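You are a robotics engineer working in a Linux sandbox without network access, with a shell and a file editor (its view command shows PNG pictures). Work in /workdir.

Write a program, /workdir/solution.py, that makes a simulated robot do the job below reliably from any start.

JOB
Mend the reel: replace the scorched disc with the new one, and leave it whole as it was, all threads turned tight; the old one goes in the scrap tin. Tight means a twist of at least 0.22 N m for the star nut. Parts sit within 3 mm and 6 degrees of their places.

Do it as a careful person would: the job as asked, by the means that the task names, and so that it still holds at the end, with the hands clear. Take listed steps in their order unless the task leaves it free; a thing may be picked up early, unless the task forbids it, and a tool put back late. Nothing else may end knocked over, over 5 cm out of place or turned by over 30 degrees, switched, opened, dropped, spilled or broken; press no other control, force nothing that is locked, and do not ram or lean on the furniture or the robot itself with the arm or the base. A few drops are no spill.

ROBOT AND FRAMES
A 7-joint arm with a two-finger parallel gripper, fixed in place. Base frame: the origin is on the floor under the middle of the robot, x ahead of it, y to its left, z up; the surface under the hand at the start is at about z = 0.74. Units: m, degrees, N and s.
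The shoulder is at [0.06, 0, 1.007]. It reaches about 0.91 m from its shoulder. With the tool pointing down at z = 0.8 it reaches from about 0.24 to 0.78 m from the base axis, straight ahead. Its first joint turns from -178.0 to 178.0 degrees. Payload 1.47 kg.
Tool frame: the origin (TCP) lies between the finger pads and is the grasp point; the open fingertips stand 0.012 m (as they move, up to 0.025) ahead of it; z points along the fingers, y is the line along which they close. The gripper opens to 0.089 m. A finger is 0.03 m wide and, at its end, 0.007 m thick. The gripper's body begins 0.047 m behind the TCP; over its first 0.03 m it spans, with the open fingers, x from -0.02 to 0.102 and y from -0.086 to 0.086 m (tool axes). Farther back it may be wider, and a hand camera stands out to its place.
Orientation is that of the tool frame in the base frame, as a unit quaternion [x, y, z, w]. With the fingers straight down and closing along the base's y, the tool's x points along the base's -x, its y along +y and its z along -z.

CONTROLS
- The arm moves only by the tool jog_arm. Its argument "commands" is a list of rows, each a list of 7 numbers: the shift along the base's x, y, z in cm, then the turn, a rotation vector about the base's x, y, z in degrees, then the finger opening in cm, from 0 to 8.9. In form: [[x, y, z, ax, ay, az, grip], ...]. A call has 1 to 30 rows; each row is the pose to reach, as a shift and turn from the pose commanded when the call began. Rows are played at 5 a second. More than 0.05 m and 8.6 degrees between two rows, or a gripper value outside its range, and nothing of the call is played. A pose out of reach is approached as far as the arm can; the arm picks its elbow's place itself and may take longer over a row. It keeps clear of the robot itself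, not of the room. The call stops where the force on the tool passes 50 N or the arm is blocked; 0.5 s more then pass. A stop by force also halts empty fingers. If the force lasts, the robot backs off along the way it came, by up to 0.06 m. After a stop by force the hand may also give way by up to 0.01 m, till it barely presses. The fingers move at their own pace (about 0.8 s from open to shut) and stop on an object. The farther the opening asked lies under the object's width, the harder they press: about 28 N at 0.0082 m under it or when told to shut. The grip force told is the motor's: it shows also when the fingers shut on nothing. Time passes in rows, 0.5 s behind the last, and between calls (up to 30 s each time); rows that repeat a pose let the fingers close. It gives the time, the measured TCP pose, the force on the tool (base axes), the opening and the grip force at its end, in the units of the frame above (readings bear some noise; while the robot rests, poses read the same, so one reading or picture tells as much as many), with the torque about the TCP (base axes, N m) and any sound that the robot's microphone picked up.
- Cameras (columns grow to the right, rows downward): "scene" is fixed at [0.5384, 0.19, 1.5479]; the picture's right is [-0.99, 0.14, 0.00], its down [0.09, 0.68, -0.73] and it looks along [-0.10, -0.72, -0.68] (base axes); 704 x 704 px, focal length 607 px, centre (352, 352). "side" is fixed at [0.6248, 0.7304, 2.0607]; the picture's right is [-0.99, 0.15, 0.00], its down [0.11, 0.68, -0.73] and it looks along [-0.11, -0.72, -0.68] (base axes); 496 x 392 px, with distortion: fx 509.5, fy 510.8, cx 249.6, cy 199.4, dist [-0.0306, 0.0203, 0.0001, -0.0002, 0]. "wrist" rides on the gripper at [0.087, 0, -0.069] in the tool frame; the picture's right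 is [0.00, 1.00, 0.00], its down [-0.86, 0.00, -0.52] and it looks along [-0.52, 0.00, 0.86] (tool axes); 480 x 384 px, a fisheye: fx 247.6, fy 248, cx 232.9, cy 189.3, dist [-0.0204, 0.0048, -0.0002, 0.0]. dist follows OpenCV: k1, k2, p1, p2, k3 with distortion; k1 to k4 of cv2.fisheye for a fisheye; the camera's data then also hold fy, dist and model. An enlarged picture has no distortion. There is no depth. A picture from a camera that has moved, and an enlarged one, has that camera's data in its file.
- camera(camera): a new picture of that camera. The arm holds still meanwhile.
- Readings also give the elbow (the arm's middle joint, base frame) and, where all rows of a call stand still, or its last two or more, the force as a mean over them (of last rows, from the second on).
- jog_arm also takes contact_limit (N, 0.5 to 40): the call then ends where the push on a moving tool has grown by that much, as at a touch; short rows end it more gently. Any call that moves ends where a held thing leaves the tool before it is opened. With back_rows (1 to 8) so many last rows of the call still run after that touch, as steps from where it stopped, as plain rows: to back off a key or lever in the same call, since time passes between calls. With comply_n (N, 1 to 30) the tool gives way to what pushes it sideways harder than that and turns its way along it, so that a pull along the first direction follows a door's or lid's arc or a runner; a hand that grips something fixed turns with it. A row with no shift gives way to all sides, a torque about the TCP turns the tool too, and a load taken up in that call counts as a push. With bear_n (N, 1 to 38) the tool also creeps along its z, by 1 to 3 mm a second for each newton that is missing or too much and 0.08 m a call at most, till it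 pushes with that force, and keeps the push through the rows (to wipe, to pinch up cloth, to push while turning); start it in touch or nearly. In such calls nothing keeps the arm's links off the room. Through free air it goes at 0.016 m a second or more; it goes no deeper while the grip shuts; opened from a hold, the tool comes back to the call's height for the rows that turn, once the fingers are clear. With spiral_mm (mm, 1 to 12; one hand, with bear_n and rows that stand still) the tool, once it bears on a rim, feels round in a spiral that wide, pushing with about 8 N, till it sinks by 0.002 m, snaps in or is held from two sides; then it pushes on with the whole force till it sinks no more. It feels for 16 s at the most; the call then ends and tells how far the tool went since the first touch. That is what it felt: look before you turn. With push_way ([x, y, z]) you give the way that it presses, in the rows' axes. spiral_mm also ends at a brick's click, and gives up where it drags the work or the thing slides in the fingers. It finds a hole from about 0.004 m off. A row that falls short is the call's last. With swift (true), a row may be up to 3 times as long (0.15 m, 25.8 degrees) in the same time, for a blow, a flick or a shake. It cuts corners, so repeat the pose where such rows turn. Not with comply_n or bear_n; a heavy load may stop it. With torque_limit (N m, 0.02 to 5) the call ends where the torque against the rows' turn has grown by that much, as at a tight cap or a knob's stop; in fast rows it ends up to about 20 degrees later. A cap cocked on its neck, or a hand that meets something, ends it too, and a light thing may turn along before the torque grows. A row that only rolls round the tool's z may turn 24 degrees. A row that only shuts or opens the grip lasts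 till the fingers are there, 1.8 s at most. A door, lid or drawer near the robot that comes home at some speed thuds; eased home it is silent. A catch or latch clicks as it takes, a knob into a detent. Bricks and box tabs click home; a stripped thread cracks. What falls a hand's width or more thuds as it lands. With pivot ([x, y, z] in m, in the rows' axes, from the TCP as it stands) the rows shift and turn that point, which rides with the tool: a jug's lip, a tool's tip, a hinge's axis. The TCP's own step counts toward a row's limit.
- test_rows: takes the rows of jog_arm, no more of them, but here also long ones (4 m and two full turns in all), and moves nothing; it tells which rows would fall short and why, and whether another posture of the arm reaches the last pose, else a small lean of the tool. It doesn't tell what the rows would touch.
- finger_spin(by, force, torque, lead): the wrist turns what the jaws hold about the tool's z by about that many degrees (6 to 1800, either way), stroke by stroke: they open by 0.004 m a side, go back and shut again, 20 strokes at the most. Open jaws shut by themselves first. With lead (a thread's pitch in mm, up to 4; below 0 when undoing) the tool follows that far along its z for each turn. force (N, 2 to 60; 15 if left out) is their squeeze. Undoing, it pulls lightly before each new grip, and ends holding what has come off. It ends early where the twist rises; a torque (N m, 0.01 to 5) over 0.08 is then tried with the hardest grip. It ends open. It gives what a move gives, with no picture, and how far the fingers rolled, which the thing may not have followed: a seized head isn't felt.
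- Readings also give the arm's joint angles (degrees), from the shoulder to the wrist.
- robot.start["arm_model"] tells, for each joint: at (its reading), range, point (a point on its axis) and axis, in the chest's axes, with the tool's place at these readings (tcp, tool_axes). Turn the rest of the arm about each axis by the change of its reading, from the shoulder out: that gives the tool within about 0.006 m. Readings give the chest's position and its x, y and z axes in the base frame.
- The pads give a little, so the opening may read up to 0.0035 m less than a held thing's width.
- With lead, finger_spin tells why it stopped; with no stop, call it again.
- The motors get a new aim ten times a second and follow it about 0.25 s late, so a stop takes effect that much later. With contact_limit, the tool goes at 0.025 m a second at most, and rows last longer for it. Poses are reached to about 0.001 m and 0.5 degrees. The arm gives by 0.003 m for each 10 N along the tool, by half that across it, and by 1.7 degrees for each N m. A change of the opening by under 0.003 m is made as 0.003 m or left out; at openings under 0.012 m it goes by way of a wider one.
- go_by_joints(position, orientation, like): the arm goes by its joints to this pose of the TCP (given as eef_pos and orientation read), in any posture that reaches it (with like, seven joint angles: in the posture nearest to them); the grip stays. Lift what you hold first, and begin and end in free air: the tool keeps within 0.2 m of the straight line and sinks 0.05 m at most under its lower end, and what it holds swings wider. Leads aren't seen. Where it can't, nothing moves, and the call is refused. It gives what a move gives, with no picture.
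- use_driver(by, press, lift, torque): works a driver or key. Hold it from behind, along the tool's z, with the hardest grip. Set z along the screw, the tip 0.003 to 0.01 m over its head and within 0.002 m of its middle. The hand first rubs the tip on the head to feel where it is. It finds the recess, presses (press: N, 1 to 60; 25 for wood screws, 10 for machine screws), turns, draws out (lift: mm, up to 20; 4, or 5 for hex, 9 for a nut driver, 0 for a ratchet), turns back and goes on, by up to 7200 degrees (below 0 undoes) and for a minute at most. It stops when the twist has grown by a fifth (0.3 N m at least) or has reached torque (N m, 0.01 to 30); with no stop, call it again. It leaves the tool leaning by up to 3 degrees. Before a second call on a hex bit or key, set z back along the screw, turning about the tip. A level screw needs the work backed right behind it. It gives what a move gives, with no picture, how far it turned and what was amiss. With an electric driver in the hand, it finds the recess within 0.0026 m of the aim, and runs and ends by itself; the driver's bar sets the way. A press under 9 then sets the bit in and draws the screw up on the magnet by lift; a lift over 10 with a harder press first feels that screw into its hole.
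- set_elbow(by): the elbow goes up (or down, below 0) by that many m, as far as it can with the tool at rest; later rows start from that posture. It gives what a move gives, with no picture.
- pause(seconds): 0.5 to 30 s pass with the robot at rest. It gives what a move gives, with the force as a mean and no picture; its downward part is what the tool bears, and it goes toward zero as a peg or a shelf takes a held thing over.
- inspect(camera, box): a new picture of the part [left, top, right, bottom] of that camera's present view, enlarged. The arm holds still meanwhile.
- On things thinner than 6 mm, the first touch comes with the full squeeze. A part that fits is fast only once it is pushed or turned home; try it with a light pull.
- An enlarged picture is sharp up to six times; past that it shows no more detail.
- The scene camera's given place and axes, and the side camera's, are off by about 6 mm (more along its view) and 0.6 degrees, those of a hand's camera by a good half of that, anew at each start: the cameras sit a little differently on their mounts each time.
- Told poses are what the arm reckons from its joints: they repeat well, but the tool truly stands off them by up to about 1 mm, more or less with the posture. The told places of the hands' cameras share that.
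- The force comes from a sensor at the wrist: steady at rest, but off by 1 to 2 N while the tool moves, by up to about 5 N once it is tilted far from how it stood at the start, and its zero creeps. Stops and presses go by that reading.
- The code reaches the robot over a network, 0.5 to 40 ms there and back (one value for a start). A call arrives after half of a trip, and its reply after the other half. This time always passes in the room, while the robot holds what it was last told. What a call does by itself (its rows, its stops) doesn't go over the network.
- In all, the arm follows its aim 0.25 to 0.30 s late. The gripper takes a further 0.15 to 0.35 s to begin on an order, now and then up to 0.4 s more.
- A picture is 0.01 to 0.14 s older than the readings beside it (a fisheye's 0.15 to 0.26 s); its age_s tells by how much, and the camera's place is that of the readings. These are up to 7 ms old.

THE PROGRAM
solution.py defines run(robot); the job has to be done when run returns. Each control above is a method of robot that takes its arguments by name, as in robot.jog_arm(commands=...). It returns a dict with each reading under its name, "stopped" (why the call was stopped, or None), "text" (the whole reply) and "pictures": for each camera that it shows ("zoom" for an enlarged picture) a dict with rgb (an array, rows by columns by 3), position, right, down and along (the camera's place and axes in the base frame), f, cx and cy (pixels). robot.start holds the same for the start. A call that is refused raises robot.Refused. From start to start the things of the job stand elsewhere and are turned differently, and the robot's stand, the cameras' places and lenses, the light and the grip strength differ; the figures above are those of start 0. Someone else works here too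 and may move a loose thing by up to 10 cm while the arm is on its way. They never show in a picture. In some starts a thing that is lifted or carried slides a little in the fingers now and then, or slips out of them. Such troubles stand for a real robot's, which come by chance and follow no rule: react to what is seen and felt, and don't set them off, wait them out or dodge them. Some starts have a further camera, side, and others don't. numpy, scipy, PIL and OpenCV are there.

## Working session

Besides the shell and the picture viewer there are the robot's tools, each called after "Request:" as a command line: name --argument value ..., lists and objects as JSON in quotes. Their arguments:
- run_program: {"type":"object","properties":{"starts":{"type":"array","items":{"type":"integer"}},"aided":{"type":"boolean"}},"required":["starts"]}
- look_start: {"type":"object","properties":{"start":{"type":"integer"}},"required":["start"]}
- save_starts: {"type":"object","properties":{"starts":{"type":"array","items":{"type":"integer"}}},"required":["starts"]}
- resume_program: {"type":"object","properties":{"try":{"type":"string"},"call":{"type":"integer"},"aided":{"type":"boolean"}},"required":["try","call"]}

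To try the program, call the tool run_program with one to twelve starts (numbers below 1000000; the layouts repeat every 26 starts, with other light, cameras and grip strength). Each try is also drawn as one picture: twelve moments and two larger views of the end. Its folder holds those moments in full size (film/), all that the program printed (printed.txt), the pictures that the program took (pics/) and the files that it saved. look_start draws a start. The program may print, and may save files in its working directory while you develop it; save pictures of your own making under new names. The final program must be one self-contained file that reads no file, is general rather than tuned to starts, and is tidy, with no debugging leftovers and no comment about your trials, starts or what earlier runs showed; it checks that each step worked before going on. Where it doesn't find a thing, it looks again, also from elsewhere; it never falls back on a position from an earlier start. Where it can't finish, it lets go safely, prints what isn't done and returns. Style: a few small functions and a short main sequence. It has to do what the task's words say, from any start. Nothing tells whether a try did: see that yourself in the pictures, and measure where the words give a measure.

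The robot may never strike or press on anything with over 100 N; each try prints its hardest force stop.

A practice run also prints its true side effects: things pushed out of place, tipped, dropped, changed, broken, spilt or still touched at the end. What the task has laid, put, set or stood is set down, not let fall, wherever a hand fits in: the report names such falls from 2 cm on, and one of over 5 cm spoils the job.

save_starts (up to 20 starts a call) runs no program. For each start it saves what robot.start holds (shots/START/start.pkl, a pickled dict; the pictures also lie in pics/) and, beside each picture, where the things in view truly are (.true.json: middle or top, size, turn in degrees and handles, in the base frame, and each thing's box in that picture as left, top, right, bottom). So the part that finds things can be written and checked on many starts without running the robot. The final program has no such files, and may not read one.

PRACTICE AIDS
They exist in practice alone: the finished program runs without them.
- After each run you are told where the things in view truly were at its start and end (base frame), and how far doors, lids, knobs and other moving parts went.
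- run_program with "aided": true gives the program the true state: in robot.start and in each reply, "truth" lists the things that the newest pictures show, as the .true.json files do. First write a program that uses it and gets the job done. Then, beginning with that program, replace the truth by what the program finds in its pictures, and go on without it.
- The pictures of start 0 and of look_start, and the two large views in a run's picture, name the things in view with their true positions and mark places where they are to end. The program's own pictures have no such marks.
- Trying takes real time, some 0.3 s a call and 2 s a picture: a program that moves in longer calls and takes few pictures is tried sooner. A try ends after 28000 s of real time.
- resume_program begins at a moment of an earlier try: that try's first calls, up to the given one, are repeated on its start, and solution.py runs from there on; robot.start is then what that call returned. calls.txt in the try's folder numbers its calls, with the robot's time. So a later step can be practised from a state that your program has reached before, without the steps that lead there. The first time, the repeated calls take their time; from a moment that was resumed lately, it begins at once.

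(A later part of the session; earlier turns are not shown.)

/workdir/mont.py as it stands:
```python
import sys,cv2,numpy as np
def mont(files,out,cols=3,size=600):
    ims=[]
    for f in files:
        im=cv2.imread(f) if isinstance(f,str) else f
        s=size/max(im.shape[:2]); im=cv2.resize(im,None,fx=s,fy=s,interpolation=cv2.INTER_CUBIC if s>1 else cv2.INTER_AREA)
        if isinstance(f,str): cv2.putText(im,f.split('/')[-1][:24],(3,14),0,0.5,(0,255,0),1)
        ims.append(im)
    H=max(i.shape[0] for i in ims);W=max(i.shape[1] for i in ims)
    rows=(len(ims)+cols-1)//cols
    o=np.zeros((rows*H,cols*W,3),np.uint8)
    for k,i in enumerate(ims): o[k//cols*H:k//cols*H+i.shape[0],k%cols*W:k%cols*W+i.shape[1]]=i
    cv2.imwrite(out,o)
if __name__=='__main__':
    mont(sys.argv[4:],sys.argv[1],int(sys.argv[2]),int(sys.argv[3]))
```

View /workdir/pics/a.png

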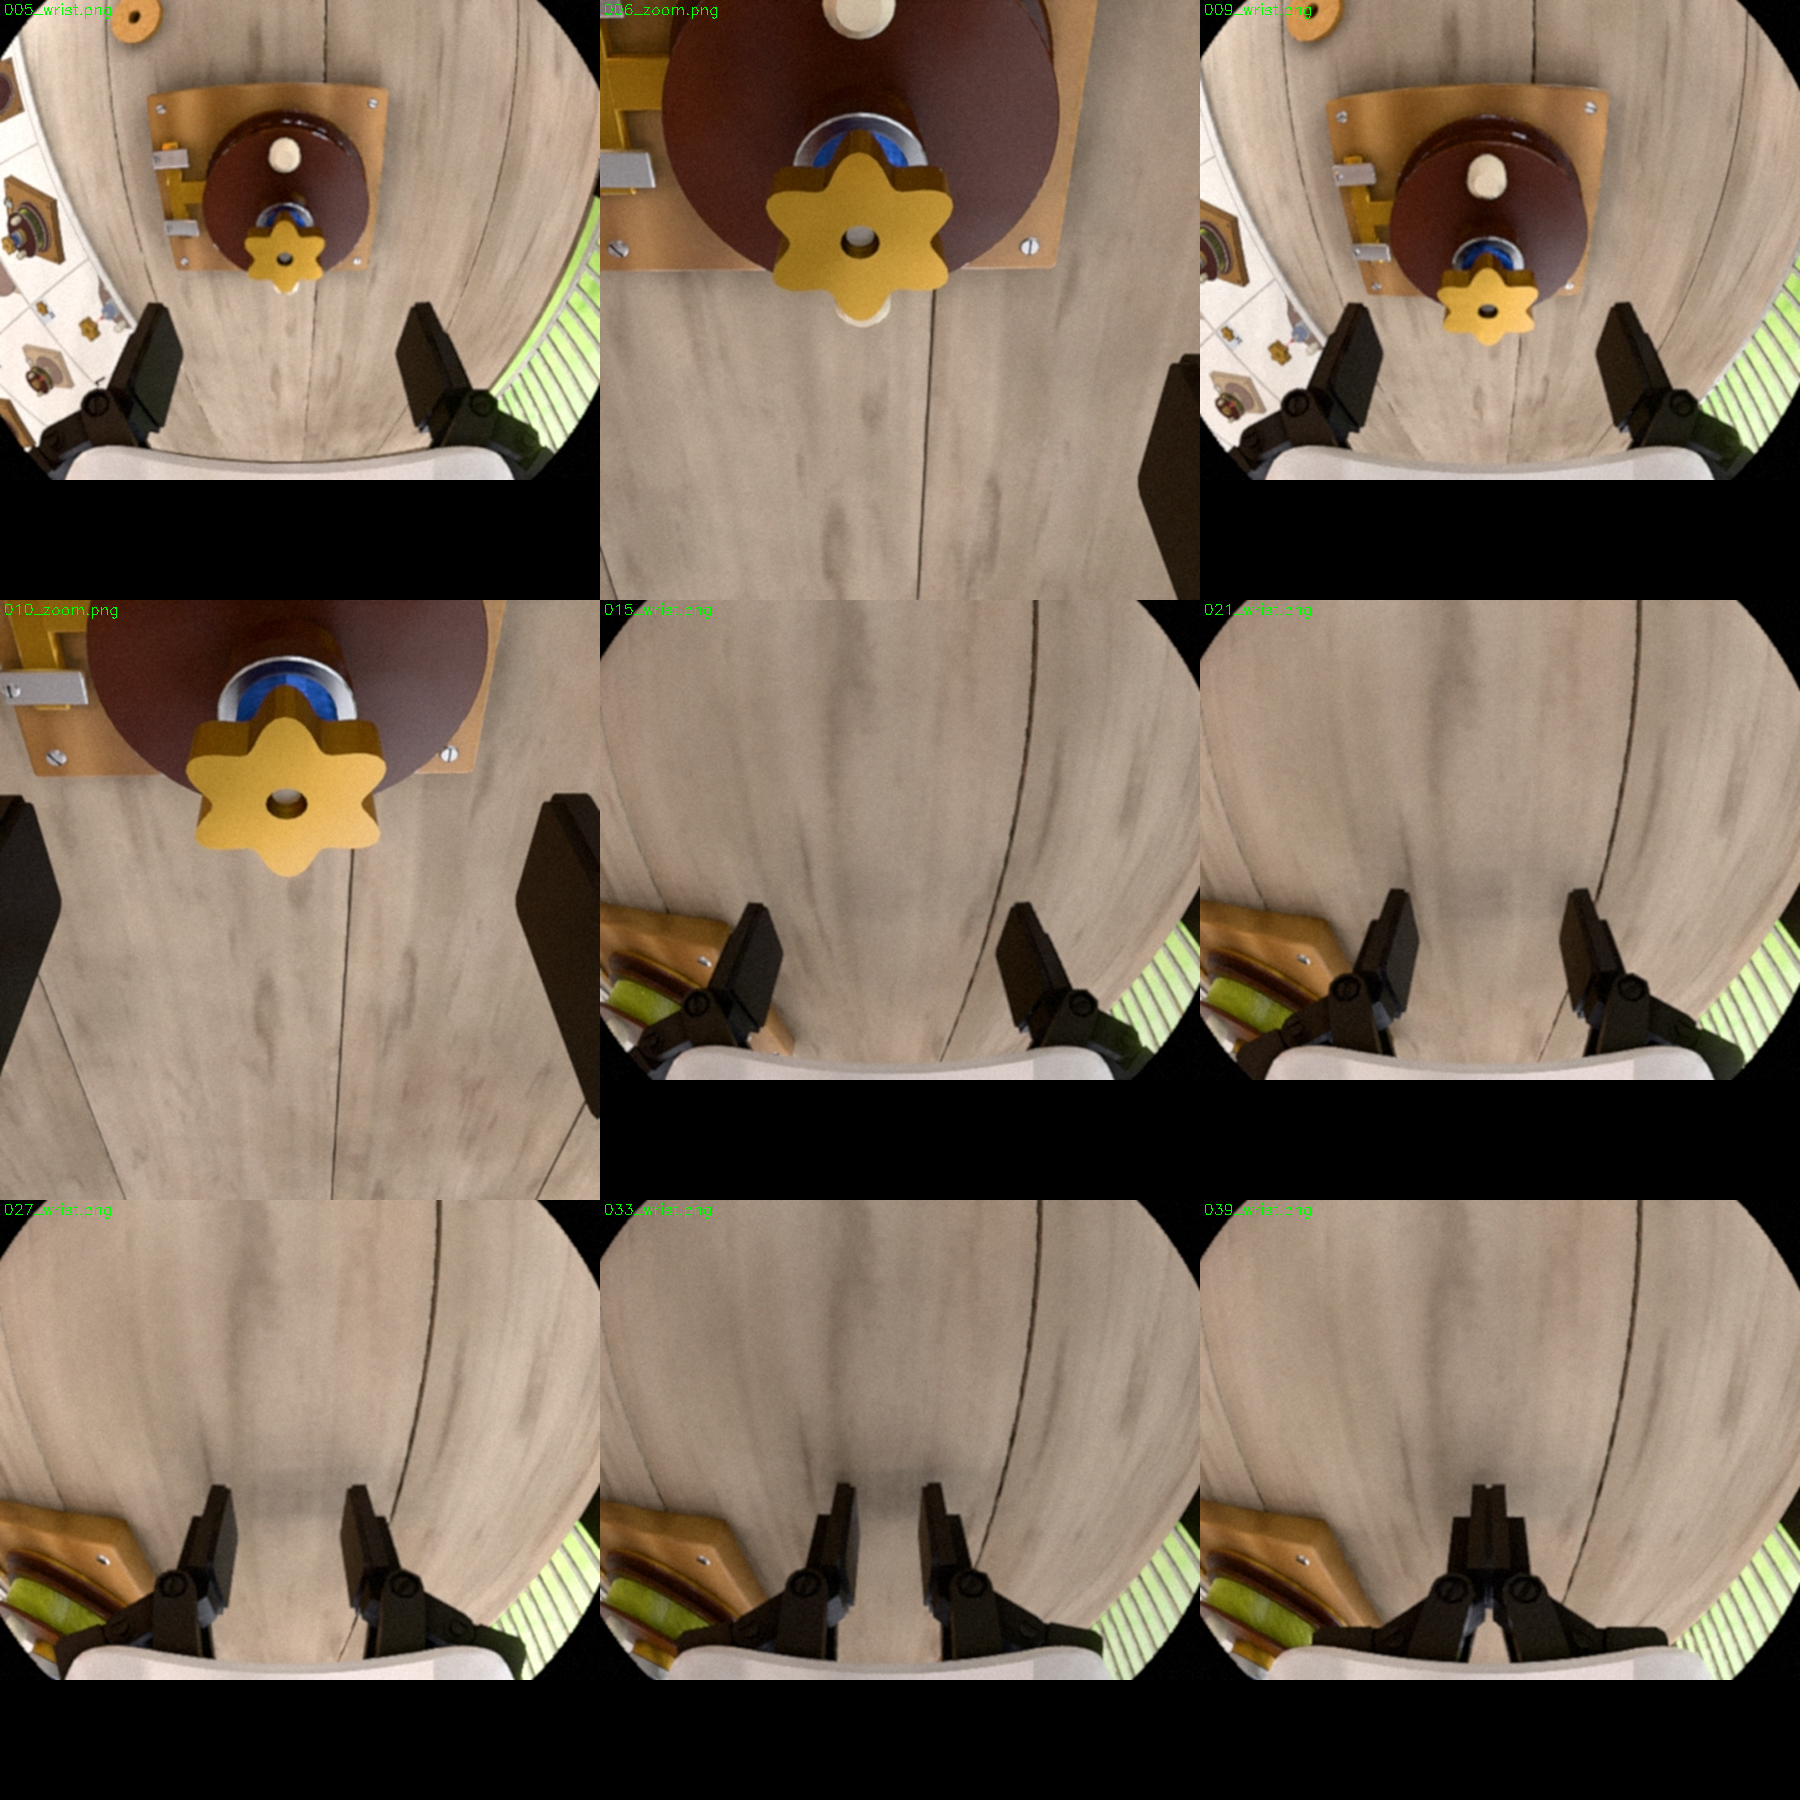

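View /workdir/runs/004_start2/film.png

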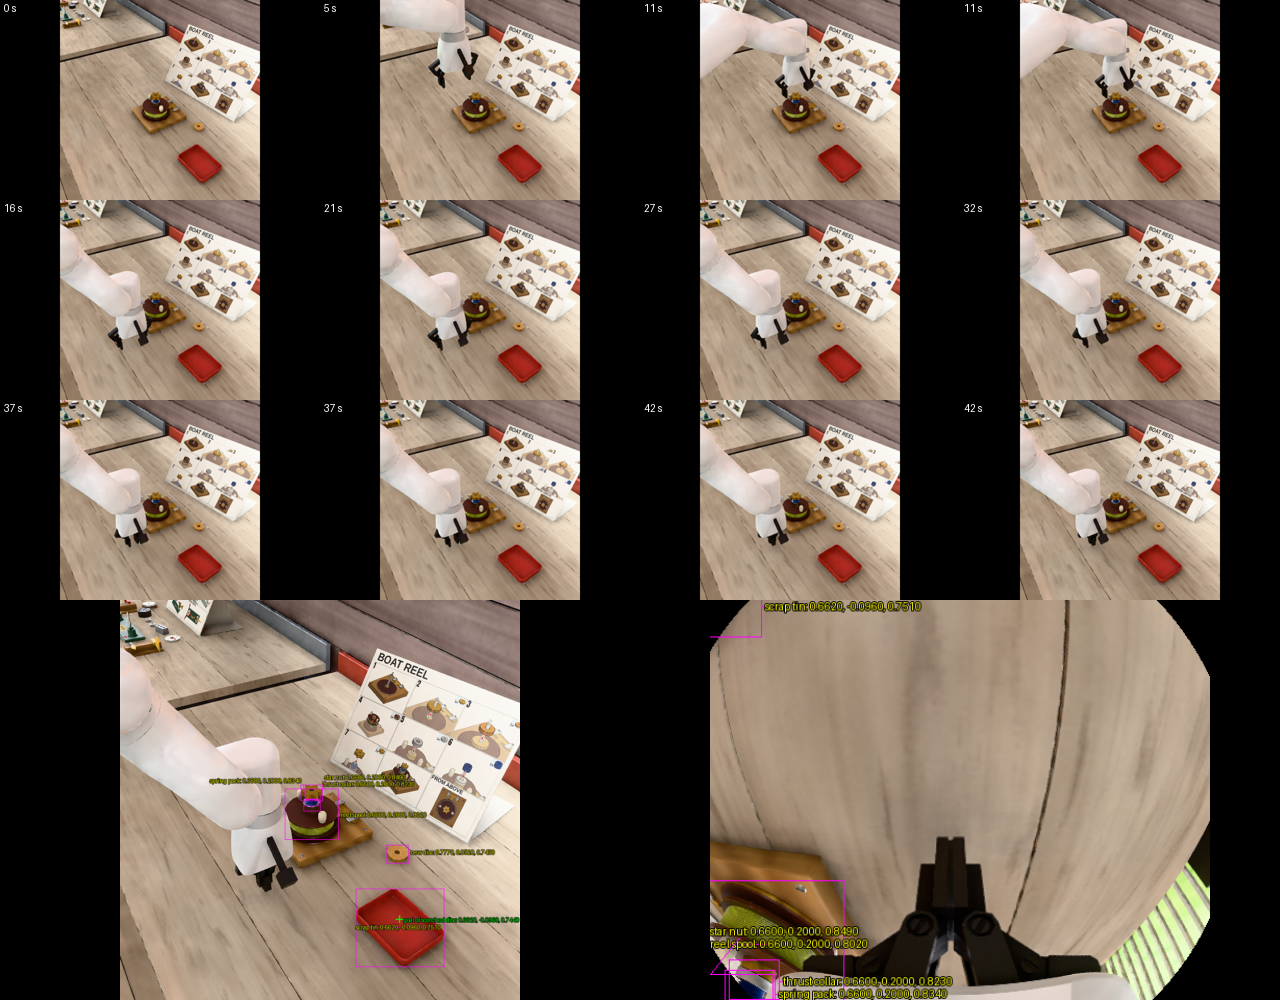

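```bash
cd /workdir; cat > dev/base.py <<'EOF'
import numpy as np, cv2, pickle
from scipy.spatial.transform import Rotation as Rot

def down(yaw):
    """tool pointing down with its x axis at this heading (deg)"""
    return Rot.from_euler('z', yaw - 180, degrees=True) * Rot.from_quat([0, 1, 0, 0])

def tip(o):
    return 0.012 + np.sqrt(0.055**2 - (o / 2 - 0.009)**2) - 0.04204

class Arm:
    def __init__(s, robot):
        s.robot = robot; s.r = robot.start; s.grip = s.r['opening']; s.n = 0; s.log=[]; s.sync()
    def sync(s): s.cp, s.cR = s.p, s.R
    @property
    def p(s): return np.array(s.r['eef_pos'])
    @property
    def R(s): return Rot.from_quat(s.r['orientation'])
    def call(s, name, **k):
        r = getattr(s.robot, name)(**k); s.n += 1
        if 'eef_pos' in r: s.r = r
        if name not in ('inspect', 'camera'):
            yaw = np.degrees(np.arctan2(*s.R.as_matrix()[1::-1, 0]))
            print(s.n, name, {a: b for a, b in k.items() if a not in ('commands','orientation')}, '| yaw %.1f' % yaw, ' ; '.join(l for l in r['text'].split('\n') if not l.startswith(('chest', 'elbow', 'orient', 'joints allow'))).replace('the commanded pose now lies on the row\'s line, as far along as the tool got','ONLINE'))
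        return r
    def joints(s, p, R, like=None):
        k = {} if like is None else dict(like=like)
        s.call('go_by_joints', position=[float(x) for x in p], orientation=[float(x) for x in R.as_quat()], **k)
        s.cp, s.cR = np.array(p, float), R
    def move(s, p=None, R=None, grip=None, step=0.04, hold=0, turn=8, **k):
        if grip is not None: s.grip = grip
        d = np.zeros(3) if p is None else np.array(p) - s.cp
        w = np.zeros(3) if R is None else (R * s.cR.inv()).as_rotvec(degrees=True)
        n = int(max(1, np.ceil(np.linalg.norm(d) / step), np.ceil(np.linalg.norm(w) / turn)))
        n = min(n, 30 - hold)
        rows = [[*(100 * d * i / n), *(w * i / n), 100 * min(s.grip,0.089)] for i in range(1, n + 1)]
        rows += [rows[-1]] * hold
        r = s.call('jog_arm', commands=[[float(x) for x in r] for r in rows], **k)
        f = 1
        if r['stopped'] or 'stopped' in r['text']:
            print('   STOPPED', r['stopped'])
            f = np.clip((s.p - s.cp) @ d / (d @ d), 0, 1) if d @ d > 1e-8 else np.clip((s.R*s.cR.inv()).as_rotvec(degrees=True) @ w / (w @ w + 1e-9), 0, 1)
        s.cp = s.cp + f * d; s.cR = Rot.from_rotvec(f * w, degrees=True) * s.cR
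        if 'bear_n' in k or 'comply_n' in k: s.sync()
        print('     cmd', s.cp.round(4), 'err mm', ((s.p - s.cp) * 1000).round(1), 'deg', (s.R*s.cR.inv()).as_rotvec(degrees=True).round(2))
        return r
    def by(s, d, **k): return s.move(s.cp + np.array(d), **k)
    def shot(s, cam='wrist', box=None, tag=''):
        r = s.call('camera', camera=cam) if box is None else s.call('inspect', camera=cam, box=box)
        pic = r['pictures'][cam if box is None else 'zoom']
        s.log.append(dict(pic=pic, p=s.p, q=s.R.as_quat(), n=s.n, opening=s.r['opening'], truth=r.get('truth'), tag=tag, cam=cam))
        return pic
    def truth(s):
        for t in s.log[-1]['truth'] or []: print('      T', t)
    def save(s): pickle.dump(s.log, open('log.pkl', 'wb'))
EOF
cat > dev/e2.py <<'EOF'
def run(robot):
    a = Arm(robot)
    c = np.array([0.66, 0.2])
    R = down(-90)
    a.joints([0.55, 0.15, 1.0], R, like=[20, 20, 0, 90, 0, 70, 110])
    a.move([*c, 0.90], R, grip=0.055)
    a.move([*c, 0.843 + tip(0.039)], R, step=0.01)
    a.shot(box=[140,170,330,360])
    for i in range(3):
        r = a.call('finger_spin', by=-360, force=20, lead=-1.25)
        print({k:v for k,v in r.items() if k not in('text','pictures')})
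        a.shot(box=[140,170,330,360]); a.truth()
    a.save()
EOF
cat dev/base.py dev/e2.py > solution.py
```

```text
(no output)
```

Request:
run_program --starts '[2]' --aided true

```text
start 2: the program ran to its end; ended at 114 s after 10 calls; force stops 0; side effects: none; picture: runs/005_start2/film.png
truly, at the start (base frame, m): new disc middle [0.777, 0.052, 0.745], turned -147.0 degrees; reel spool middle [0.66, 0.2, 0.802], turned -90.0 degrees; thrust collar middle [0.66, 0.2, 0.823], turned -90.0 degrees; spring pack middle [0.66, 0.2, 0.834], turned -90.0 degrees; star nut middle [0.66, 0.2, 0.849], turned -90.0 degrees; scrap top [0.662, -0.096, 0.744], turned -85.0 degrees
truly, at the end (base frame, m): new disc middle [0.777, 0.052, 0.745], turned -147.0 degrees; reel spool middle [0.66, 0.2, 0.802], turned -90.0 degrees; thrust collar middle [0.66, 0.2, 0.823], turned -90.0 degrees; spring pack middle [0.66, 0.2, 0.835], turned -90.0 degrees; star nut middle [0.66, 0.2, 0.853], turned -89.0 degrees; scrap top [0.662, -0.096, 0.744], turned -85.0 degrees; leaflet middle [0.978, 0.226, 0.873], turned -79.0 degrees; scrap tin middle [0.662, -0.096, 0.751], turned -85.0 degrees
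ue': [0.03, -0.09, 0.0], 'opening': 0.058, 'grasp_force': 0.0, 'joint angles': [4.4, 37.4, 19.4, 82.5, -14.4, 61.3, -63.7], 'elbow': [0.2751, 0.034, 1.2101], 'chest position': [-0.0002, 0.0001, 1.007], 'chest axes': [[1.0, 0.0, 0.0], [0.0, 1.0, 0.0], [0.0, 0.0, 1.0]], 'fingers rolled': -360.0, 'strokes': 4, 'truth': [{'name': 'new disc', 'centre': [0.777, 0.052, 0.745], 'size': [0.044, 0.044, 0.01], 'yaw': -147.0, 'tilt': 0, 'foot_top_z': [0.74, 0.75]}, {'name': 'reel spool', 'centre': [0.66, 0.2, 0.802], 'size': [0.11, 0.11, 0.056], 'yaw': -90.0, 'tilt': 0, 'foot_top_z': [0.774, 0.83]}, {'name': 'thrust collar', 'centre': [0.66, 0.2, 0.823], 'size': [0.034, 0.032, 0.01], 'yaw': -90.0, 'tilt': 0, 'foot_top_z': [0.818, 0.828]}, {'name': 'spring pack', 'centre': [0.66, 0.2, 0.835], 'size': [0.025, 0.024, 0.014], 'yaw': -90.0, 'tilt': 0, 'foot_top_z': [0.828, 0.841]}, {'name': 'star nut', 'centre': [0.66, 0.2, 0.853], 'size': [0.044, 0.039, 0.016], 'yaw': -89.0, 'tilt': 0, 'foot_top_z': [0.845, 0.861]}, {'name': 'scrap', 'top': [0.662, -0.096, 0.744], 'size': [0.124, 0.094], 'yaw': -85.0}, {'name': 'leaflet', 'centre': [0.978, 0.226, 0.873], 'size': [0.42, 0.193, 0.265], 'yaw': -79.0, 'tilt': 0, 'foot_top_z': [0.74, 1.005]}, {'name': 'scrap tin', 'centre': [0.662, -0.096, 0.751], 'size': [0.13, 0.1, 0.022], 'yaw': -85.0, 'tilt': 0, 'foot_top_z': [0.74, 0.762]}]}
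      T {'name': 'new disc', 'centre': [0.777, 0.052, 0.745], 'size': [0.044, 0.044, 0.01], 'yaw': -147.0, 'tilt': 0, 'foot_top_z': [0.74, 0.75]}
      T {'name': 'reel spool', 'centre': [0.66, 0.2, 0.802], 'size': [0.11, 0.11, 0.056], 'yaw': -90.0, 'tilt': 0, 'foot_top_z': [0.774, 0.83]}
      T {'name': 'thrust collar', 'centre': [0.66, 0.2, 0.823], 'size': [0.034, 0.032, 0.01], 'yaw': -90.0, 'tilt': 0, 'foot_top_z': [0.818, 0.828]}
      T {'name': 'spring pack', 'centre': [0.66, 0.2, 0.835], 'size': [0.025, 0.024, 0.014], 'yaw': -90.0, 'tilt': 0, 'foot_top_z': [0.828, 0.841]}
      T {'name': 'star nut', 'centre': [0.66, 0.2, 0.853], 'size': [0.044, 0.039, 0.016], 'yaw': -89.0, 'tilt': 0, 'foot_top_z': [0.845, 0.861]}
      T {'name': 'scrap', 'top': [0.662, -0.096, 0.744], 'size': [0.124, 0.094], 'yaw': -85.0}
      T {'name': 'leaflet', 'centre': [0.978, 0.226, 0.873], 'size': [0.42, 0.193, 0.265], 'yaw': -79.0, 'tilt': 0, 'foot_top_z': [0.74, 1.005]}
      T {'name': 'scrap tin', 'centre': [0.662, -0.096, 0.751], 'size': [0.13, 0.1, 0.022], 'yaw': -85.0, 'tilt': 0, 'foot_top_z': [0.74, 0.762]}
```

```bash
cd /workdir; R=runs/005_start2; grep -v "^{'stopped" $R/printed.txt | grep -v -e scrap -e leaflet -e 'new disc' | cut -c1-720; python3 mont.py pics/a.png 4 450 $(ls $R/pics/*zoom.png)
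```

```text
1 go_by_joints {'position': [0.55, 0.15, 1.0], 'like': [20, 20, 0, 90, 0, 70, 110]} | yaw -90.0 t: 5.3 ; eef_pos: [0.5501, 0.1497, 0.9998] ; ft_force: [-0.3, 0.6, 0.2] ; torque: [-0.08, -0.03, -0.01] ; opening: 0.0887 ; grasp_force: 0.1 ; joint angles: [21.6, 7.0, -4.9, 103.1, 0.7, 69.8, 106.5]
2 jog_arm {} | yaw -90.0 t: 7.4 ; eef_pos: [0.6601, 0.2004, 0.9009] ; ft_force: [-0.1, 0.1, 0.5] ; torque: [-0.01, -0.01, 0.0] ; opening: 0.0548 ; grasp_force: 0.1 ; joint angles: [21.3, 35.2, -4.0, 78.9, 2.7, 65.9, 106.9]
     cmd [0.66 0.2  0.9 ] err mm [0.1 0.4 0.9] deg [ 0.08 -0.08 -0.  ]
3 jog_arm {} | yaw -90.0 t: 8.9 ; eef_pos: [0.6599, 0.1999, 0.8675] ; ft_force: [0.1, 0.1, 0.1] ; torque: [0.0, 0.02, 0.01] ; opening: 0.0548 ; grasp_force: 0.1 ; joint angles: [19.8, 37.0, -1.9, 81.5, 1.4, 61.5, 107.6]
     cmd [0.66   0.2    0.8669] err mm [-0.1 -0.1  0.6] deg [ 0.16  0.   -0.  ]
5 finger_spin {'by': -360, 'force': 20, 'lead': -1.25} | yaw 89.7 t: 36.2 ; eef_pos: [0.6604, 0.2006, 0.8692] ; ft_force: [0.0, 0.2, 0.5] ; mean force: [0.2, 0.33, 0.44] ; torque: [-0.03, 0.01, 0.01] ; opening: 0.058 ; grasp_force: 0.0 ; joint angles: [0.6, 39.4, 25.2, 81.1, -18.7, 63.3, -60.6] ; fingers rolled: -360.0 ; strokes: 3
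      T {'name': 'reel spool', 'centre': [0.66, 0.2, 0.802], 'size': [0.11, 0.11, 0.056], 'yaw': -90.0, 'tilt': 0, 'foot_top_z': [0.774, 0.83]}
      T {'name': 'thrust collar', 'centre': [0.66, 0.2, 0.823], 'size': [0.034, 0.032, 0.01], 'yaw': -90.0, 'tilt': 0, 'foot_top_z': [0.818, 0.828]}
      T {'name': 'spring pack', 'centre': [0.66, 0.2, 0.835], 'size': [0.025, 0.024, 0.014], 'yaw': -90.0, 'tilt': 0, 'foot_top_z': [0.828, 0.841]}
      T {'name': 'star nut', 'centre': [0.66, 0.2, 0.85], 'size': [0.044, 0.039, 0.016], 'yaw': -90.0, 'tilt': 0, 'foot_top_z': [0.842, 0.858]}
7 finger_spin {'by': -360, 'force': 20, 'lead': -1.25} | yaw 90.3 t: 74.0 ; eef_pos: [0.6601, 0.2002, 0.8705] ; ft_force: [-0.3, 0.0, 0.4] ; mean force: [-0.33, 0.01, 0.37] ; torque: [0.0, -0.05, -0.01] ; opening: 0.058 ; grasp_force: 0.0 ; joint angles: [3.1, 37.8, 21.4, 82.6, -16.1, 61.3, -62.5] ; fingers rolled: -360.0 ; strokes: 4
      T {'name': 'reel spool', 'centre': [0.66, 0.2, 0.802], 'size': [0.11, 0.11, 0.056], 'yaw': -90.0, 'tilt': 0, 'foot_top_z': [0.774, 0.83]}
      T {'name': 'thrust collar', 'centre': [0.66, 0.2, 0.823], 'size': [0.034, 0.032, 0.01], 'yaw': -90.0, 'tilt': 0, 'foot_top_z': [0.818, 0.828]}
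      T {'name': 'spring pack', 'centre': [0.66, 0.2, 0.835], 'size': [0.025, 0.024, 0.014], 'yaw': -90.0, 'tilt': 0, 'foot_top_z': [0.828, 0.841]}
      T {'name': 'star nut', 'centre': [0.66, 0.2, 0.852], 'size': [0.044, 0.039, 0.016], 'yaw': -90.0, 'tilt': 0, 'foot_top_z': [0.844, 0.86]}
9 finger_spin {'by': -360, 'force': 20, 'lead': -1.25} | yaw 90.6 t: 114.0 ; eef_pos: [0.66, 0.2001, 0.8723] ; ft_force: [-0.5, -0.2, 0.3] ; mean force: [-0.47, -0.14, 0.21] ; torque: [0.03, -0.09, 0.0] ; opening: 0.058 ; grasp_force: 0.0 ; joint angles: [4.4, 37.4, 19.4, 82.5, -14.4, 61.3, -63.7] ; fingers rolled: -360.0 ; strokes: 4
      T {'name': 'reel spool', 'centre': [0.66, 0.2, 0.802], 'size': [0.11, 0.11, 0.056], 'yaw': -90.0, 'tilt': 0, 'foot_top_z': [0.774, 0.83]}
      T {'name': 'thrust collar', 'centre': [0.66, 0.2, 0.823], 'size': [0.034, 0.032, 0.01], 'yaw': -90.0, 'tilt': 0, 'foot_top_z': [0.818, 0.828]}
      T {'name': 'spring pack', 'centre': [0.66, 0.2, 0.835], 'size': [0.025, 0.024, 0.014], 'yaw': -90.0, 'tilt': 0, 'foot_top_z': [0.828, 0.841]}
      T {'name': 'star nut', 'centre': [0.66, 0.2, 0.853], 'size': [0.044, 0.039, 0.016], 'yaw': -89.0, 'tilt': 0, 'foot_top_z': [0.845, 0.861]}
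```

View /workdir/pics/a.png

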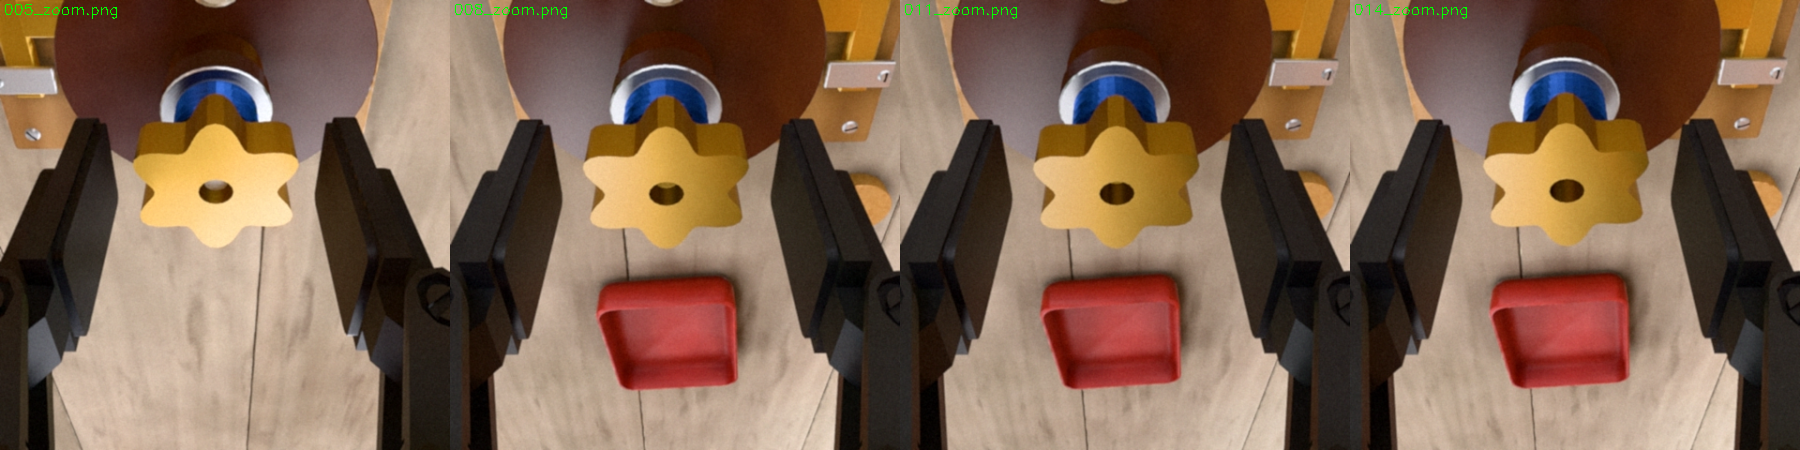

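```bash
cd /workdir; cat > dev/e3.py <<'EOF'
def run(robot):
    a = Arm(robot)
    for i in range(8):
        r = a.call('finger_spin', by=-360, force=20, lead=-1.25)
        a.shot(box=[170,200,300,330]); a.truth()
        if r['opening'] < 0.046: break
    a.save()
EOF
cat dev/base.py dev/e3.py > solution.py
```

```text
(no output)
```

Request:
resume_program --try "005_start2" --call 10 --aided true

```text
start 2: the program ran to its end; ended at 494 s after 16 calls; force stops 0; side effects: none; picture: runs/006_start2/film.png
truly, at the start (base frame, m): new disc middle [0.777, 0.052, 0.745], turned -147.0 degrees; reel spool middle [0.66, 0.2, 0.802], turned -90.0 degrees; thrust collar middle [0.66, 0.2, 0.823], turned -90.0 degrees; spring pack middle [0.66, 0.2, 0.834], turned -90.0 degrees; star nut middle [0.66, 0.2, 0.849], turned -90.0 degrees; scrap top [0.662, -0.096, 0.744], turned -85.0 degrees
truly, at the end (base frame, m): new disc middle [0.777, 0.052, 0.745], turned -147.0 degrees; reel spool middle [0.66, 0.2, 0.802], turned -90.0 degrees; thrust collar middle [0.66, 0.2, 0.823], turned -90.0 degrees; spring pack middle [0.66, 0.2, 0.835], turned -90.0 degrees; star nut middle [0.66, 0.2, 0.857], turned 180.0 degrees; scrap top [0.662, -0.096, 0.744], turned -85.0 degrees; leaflet middle [0.978, 0.226, 0.873], turned -79.0 degrees; scrap tin middle [0.662, -0.096, 0.751], turned -85.0 degrees
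.044, 0.01], 'yaw': -147.0, 'tilt': 0, 'foot_top_z': [0.74, 0.75]}
      T {'name': 'reel spool', 'centre': [0.66, 0.2, 0.802], 'size': [0.11, 0.11, 0.056], 'yaw': -90.0, 'tilt': 0, 'foot_top_z': [0.774, 0.83]}
      T {'name': 'thrust collar', 'centre': [0.66, 0.2, 0.823], 'size': [0.034, 0.032, 0.01], 'yaw': -90.0, 'tilt': 0, 'foot_top_z': [0.818, 0.828]}
      T {'name': 'spring pack', 'centre': [0.66, 0.2, 0.835], 'size': [0.025, 0.024, 0.014], 'yaw': -90.0, 'tilt': 0, 'foot_top_z': [0.828, 0.841]}
      T {'name': 'star nut', 'centre': [0.66, 0.2, 0.857], 'size': [0.044, 0.039, 0.016], 'yaw': -35.0, 'tilt': 0, 'foot_top_z': [0.849, 0.865]}
      T {'name': 'scrap', 'top': [0.662, -0.096, 0.744], 'size': [0.124, 0.094], 'yaw': -85.0}
      T {'name': 'leaflet', 'centre': [0.978, 0.226, 0.873], 'size': [0.42, 0.193, 0.265], 'yaw': -79.0, 'tilt': 0, 'foot_top_z': [0.74, 1.005]}
      T {'name': 'scrap tin', 'centre': [0.662, -0.096, 0.751], 'size': [0.13, 0.1, 0.022], 'yaw': -85.0, 'tilt': 0, 'foot_top_z': [0.74, 0.762]}
15 finger_spin {'by': -360, 'force': 20, 'lead': -1.25} | yaw -179.2 t: 493.9 ; eef_pos: [0.6604, 0.2, 0.8848] ; ft_force: [-0.1, -0.2, -0.1] ; mean force: [0.02, -0.13, -0.18] ; torque: [0.02, -0.01, 0.0] ; opening: 0.0585 ; grasp_force: 0.1 ; joint angles: [-5.8, 39.7, 33.9, 81.3, -23.2, 64.6, -149.4] ; fingers rolled: -360.0 ; strokes: 6
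      T {'name': 'new disc', 'centre': [0.777, 0.052, 0.745], 'size': [0.044, 0.044, 0.01], 'yaw': -147.0, 'tilt': 0, 'foot_top_z': [0.74, 0.75]}
      T {'name': 'reel spool', 'centre': [0.66, 0.2, 0.802], 'size': [0.11, 0.11, 0.056], 'yaw': -90.0, 'tilt': 0, 'foot_top_z': [0.774, 0.83]}
      T {'name': 'thrust collar', 'centre': [0.66, 0.2, 0.823], 'size': [0.034, 0.032, 0.01], 'yaw': -90.0, 'tilt': 0, 'foot_top_z': [0.818, 0.828]}
      T {'name': 'spring pack', 'centre': [0.66, 0.2, 0.835], 'size': [0.025, 0.024, 0.014], 'yaw': -90.0, 'tilt': 0, 'foot_top_z': [0.828, 0.841]}
      T {'name': 'star nut', 'centre': [0.66, 0.2, 0.857], 'size': [0.044, 0.039, 0.016], 'yaw': 180.0, 'tilt': 0, 'foot_top_z': [0.849, 0.865]}
      T {'name': 'scrap', 'top': [0.662, -0.096, 0.744], 'size': [0.124, 0.094], 'yaw': -85.0}
      T {'name': 'leaflet', 'centre': [0.978, 0.226, 0.873], 'size': [0.42, 0.193, 0.265], 'yaw': -79.0, 'tilt': 0, 'foot_top_z': [0.74, 1.005]}
      T {'name': 'scrap tin', 'centre': [0.662, -0.096, 0.751], 'size': [0.13, 0.1, 0.022], 'yaw': -85.0, 'tilt': 0, 'foot_top_z': [0.74, 0.762]}
```

```bash
cd /workdir; R=runs/006_start2; grep -v "^{'stopped" $R/printed.txt | grep -v -e scrap -e leaflet -e 'new disc' -e spool -e collar -e spring| cut -c1-720; python3 mont.py pics/a.png 4 450 $(ls $R/pics/*zoom.png)
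```

```text
1 finger_spin {'by': -360, 'force': 20, 'lead': -1.25} | yaw 90.6 t: 151.9 ; eef_pos: [0.6602, 0.2006, 0.8733] ; ft_force: [0.0, 0.4, 0.3] ; mean force: [-0.05, 0.37, 0.28] ; torque: [-0.07, -0.01, 0.01] ; opening: 0.058 ; grasp_force: 0.0 ; joint angles: [4.9, 37.4, 18.6, 82.2, -13.3, 61.6, -64.5] ; fingers rolled: -360.0 ; strokes: 4
      T {'name': 'star nut', 'centre': [0.66, 0.2, 0.854], 'size': [0.044, 0.039, 0.016], 'yaw': -89.0, 'tilt': 0, 'foot_top_z': [0.846, 0.862]}
3 finger_spin {'by': -360, 'force': 20, 'lead': -1.25} | yaw 90.8 t: 187.8 ; eef_pos: [0.66, 0.1999, 0.8748] ; ft_force: [0.1, 0.1, 0.4] ; mean force: [0.0, 0.1, 0.24] ; torque: [-0.03, 0.01, 0.0] ; opening: 0.058 ; grasp_force: 0.0 ; joint angles: [5.2, 36.5, 18.0, 83.2, -13.0, 60.6, -64.8] ; fingers rolled: -360.0 ; strokes: 4
      T {'name': 'star nut', 'centre': [0.66, 0.2, 0.855], 'size': [0.044, 0.039, 0.016], 'yaw': -89.0, 'tilt': 0, 'foot_top_z': [0.847, 0.863]}
5 finger_spin {'by': -360, 'force': 20, 'lead': -1.25} | yaw 91.1 t: 224.7 ; eef_pos: [0.66, 0.2004, 0.8754] ; ft_force: [-0.1, 0.3, 0.8] ; mean force: [-0.02, 0.3, 0.74] ; torque: [-0.05, -0.02, 0.0] ; opening: 0.058 ; grasp_force: 0.1 ; joint angles: [5.2, 36.8, 18.0, 82.5, -12.5, 61.3, -65.4] ; fingers rolled: -360.0 ; strokes: 4
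      T {'name': 'star nut', 'centre': [0.66, 0.2, 0.857], 'size': [0.044, 0.039, 0.016], 'yaw': -89.0, 'tilt': 0, 'foot_top_z': [0.849, 0.865]}
7 finger_spin {'by': -360, 'force': 20, 'lead': -1.25} | yaw -88.4 t: 292.6 ; eef_pos: [0.6599, 0.1997, 0.8773] ; ft_force: [0.0, -0.2, 0.2] ; mean force: [-0.16, -0.08, 0.06] ; torque: [0.03, 0.0, -0.01] ; opening: 0.0585 ; grasp_force: 0.1 ; joint angles: [28.7, 36.3, -13.8, 82.4, 9.0, 61.3, 101.8] ; fingers rolled: -284.0 ; strokes: 6 ; stopped: it turns too hard, or the strokes slip, at about 0.81 N m
      T {'name': 'star nut', 'centre': [0.66, 0.2, 0.857], 'size': [0.044, 0.039, 0.016], 'yaw': -170.0, 'tilt': 0, 'foot_top_z': [0.849, 0.865]}
9 finger_spin {'by': -360, 'force': 20, 'lead': -1.25} | yaw 44.3 t: 341.8 ; eef_pos: [0.6595, 0.1998, 0.8784] ; ft_force: [-0.1, -0.2, -0.3] ; mean force: [0.0, -0.28, -0.27] ; torque: [0.03, -0.01, -0.01] ; opening: 0.0648 ; grasp_force: 0.0 ; joint angles: [11.1, 35.9, 9.9, 82.2, -6.8, 61.6, -21.9] ; fingers rolled: -283.0 ; strokes: 6 ; stopped: it turns too hard, or the strokes slip, at about 0.81 N m
      T {'name': 'star nut', 'centre': [0.66, 0.2, 0.857], 'size': [0.044, 0.039, 0.016], 'yaw': -170.0, 'tilt': 0, 'foot_top_z': [0.849, 0.865]}
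11 finger_spin {'by': -360, 'force': 20, 'lead': -1.25} | yaw 162.8 t: 388.8 ; eef_pos: [0.6593, 0.2002, 0.8814] ; ft_force: [0.1, -0.2, 0.5] ; mean force: [0.09, -0.15, 0.32] ; torque: [0.02, 0.01, -0.01] ; opening: 0.0645 ; grasp_force: 0.1 ; joint angles: [-3.5, 39.4, 30.8, 81.0, -21.2, 64.7, -132.3] ; fingers rolled: -360.0 ; strokes: 6
      T {'name': 'star nut', 'centre': [0.66, 0.2, 0.857], 'size': [0.044, 0.039, 0.016], 'yaw': -19.0, 'tilt': 0, 'foot_top_z': [0.849, 0.865]}
13 finger_spin {'by': -360, 'force': 20, 'lead': -1.25} | yaw 83.8 t: 441.6 ; eef_pos: [0.6604, 0.2, 0.8834] ; ft_force: [0.0, -0.1, -0.1] ; mean force: [-0.12, -0.23, -0.14] ; torque: [0.02, 0.0, -0.01] ; opening: 0.0585 ; grasp_force: 0.1 ; joint angles: [6.2, 36.5, 16.7, 81.4, -11.2, 62.8, -59.0] ; fingers rolled: -360.0 ; strokes: 5
      T {'name': 'star nut', 'centre': [0.66, 0.2, 0.857], 'size': [0.044, 0.039, 0.016], 'yaw': -35.0, 'tilt': 0, 'foot_top_z': [0.849, 0.865]}
15 finger_spin {'by': -360, 'force': 20, 'lead': -1.25} | yaw -179.2 t: 493.9 ; eef_pos: [0.6604, 0.2, 0.8848] ; ft_force: [-0.1, -0.2, -0.1] ; mean force: [0.02, -0.13, -0.18] ; torque: [0.02, -0.01, 0.0] ; opening: 0.0585 ; grasp_force: 0.1 ; joint angles: [-5.8, 39.7, 33.9, 81.3, -23.2, 64.6, -149.4] ; fingers rolled: -360.0 ; strokes: 6
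      T {'name': 'star nut', 'centre': [0.66, 0.2, 0.857], 'size': [0.044, 0.039, 0.016], 'yaw': 180.0, 'tilt': 0, 'foot_top_z': [0.849, 0.865]}
```

View /workdir/pics/a.png

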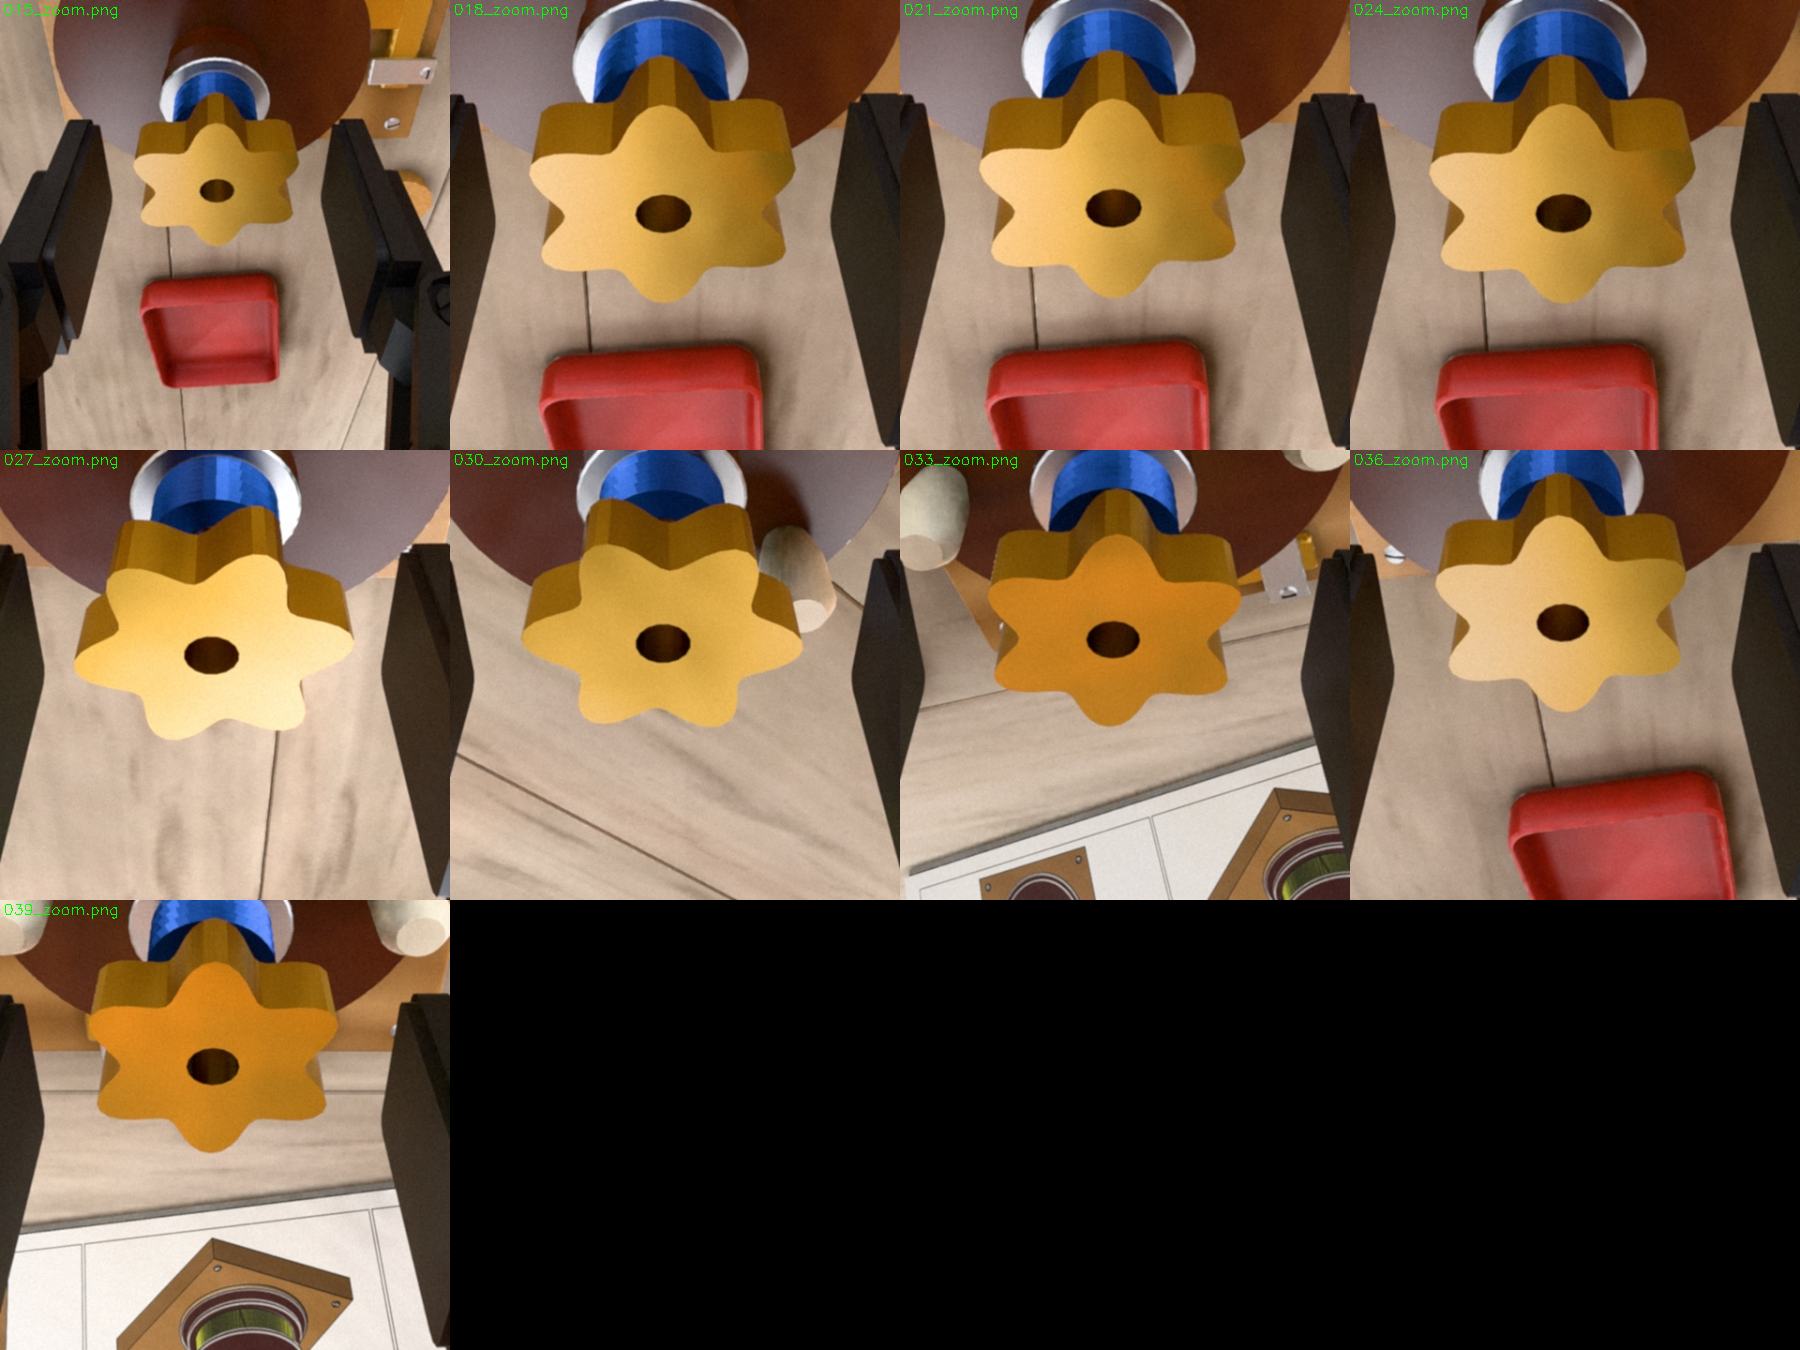

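```bash
cd /workdir; cat runs/006_start2/calls.txt | head -20; cat > dev/e4.py <<'EOF'
def Rz(d): return Rot.from_euler('z', d, degrees=True)
def run(robot):
    a = Arm(robot)
    c = np.array([0.66, 0.2])
    a.move([*c, 0.8754], down(0), turn=20)
    a.move([*c, 0.8754], down(-90), turn=20)
    a.move(grip=0.03, hold=3)
    for i in range(12):
        a.move(a.cp + [0,0,0.00125/12], Rz(30)*a.cR, turn=10, hold=2, torque_limit=0.3)
        if i % 2: 
            a.by([0,0,0.002], step=0.001, hold=2); a.shot(box=[170,200,300,330]); a.truth()
            if a.r['ft_force'][2] > -3: a.by([0,0,0.004], step=0.001, hold=2, contact_limit=5); a.shot(box=[170,200,300,330]); a.truth(); break
            a.by([0,0,-0.002], step=0.001)
        if i==7:
            a.move(grip=0.055); a.move(None, Rz(-120)*a.cR, turn=20); a.move(grip=0.03,hold=2)
    a.save()
EOF
cat dev/base.py dev/e4.py > solution.py
```

```text
1 5.3 s go_by_joints
2 7.4 s jog_arm
3 8.9 s jog_arm
4 8.9 s inspect
5 36.2 s finger_spin
6 36.3 s inspect
7 74.0 s finger_spin
8 74.0 s inspect
9 114.0 s finger_spin
10 114.0 s inspect
11 151.9 s finger_spin
12 151.9 s inspect
13 187.8 s finger_spin
14 187.9 s inspect
15 224.7 s finger_spin
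16 224.7 s inspect
17 292.6 s finger_spin
18 292.6 s inspect
19 341.8 s finger_spin
20 341.9 s inspect
```

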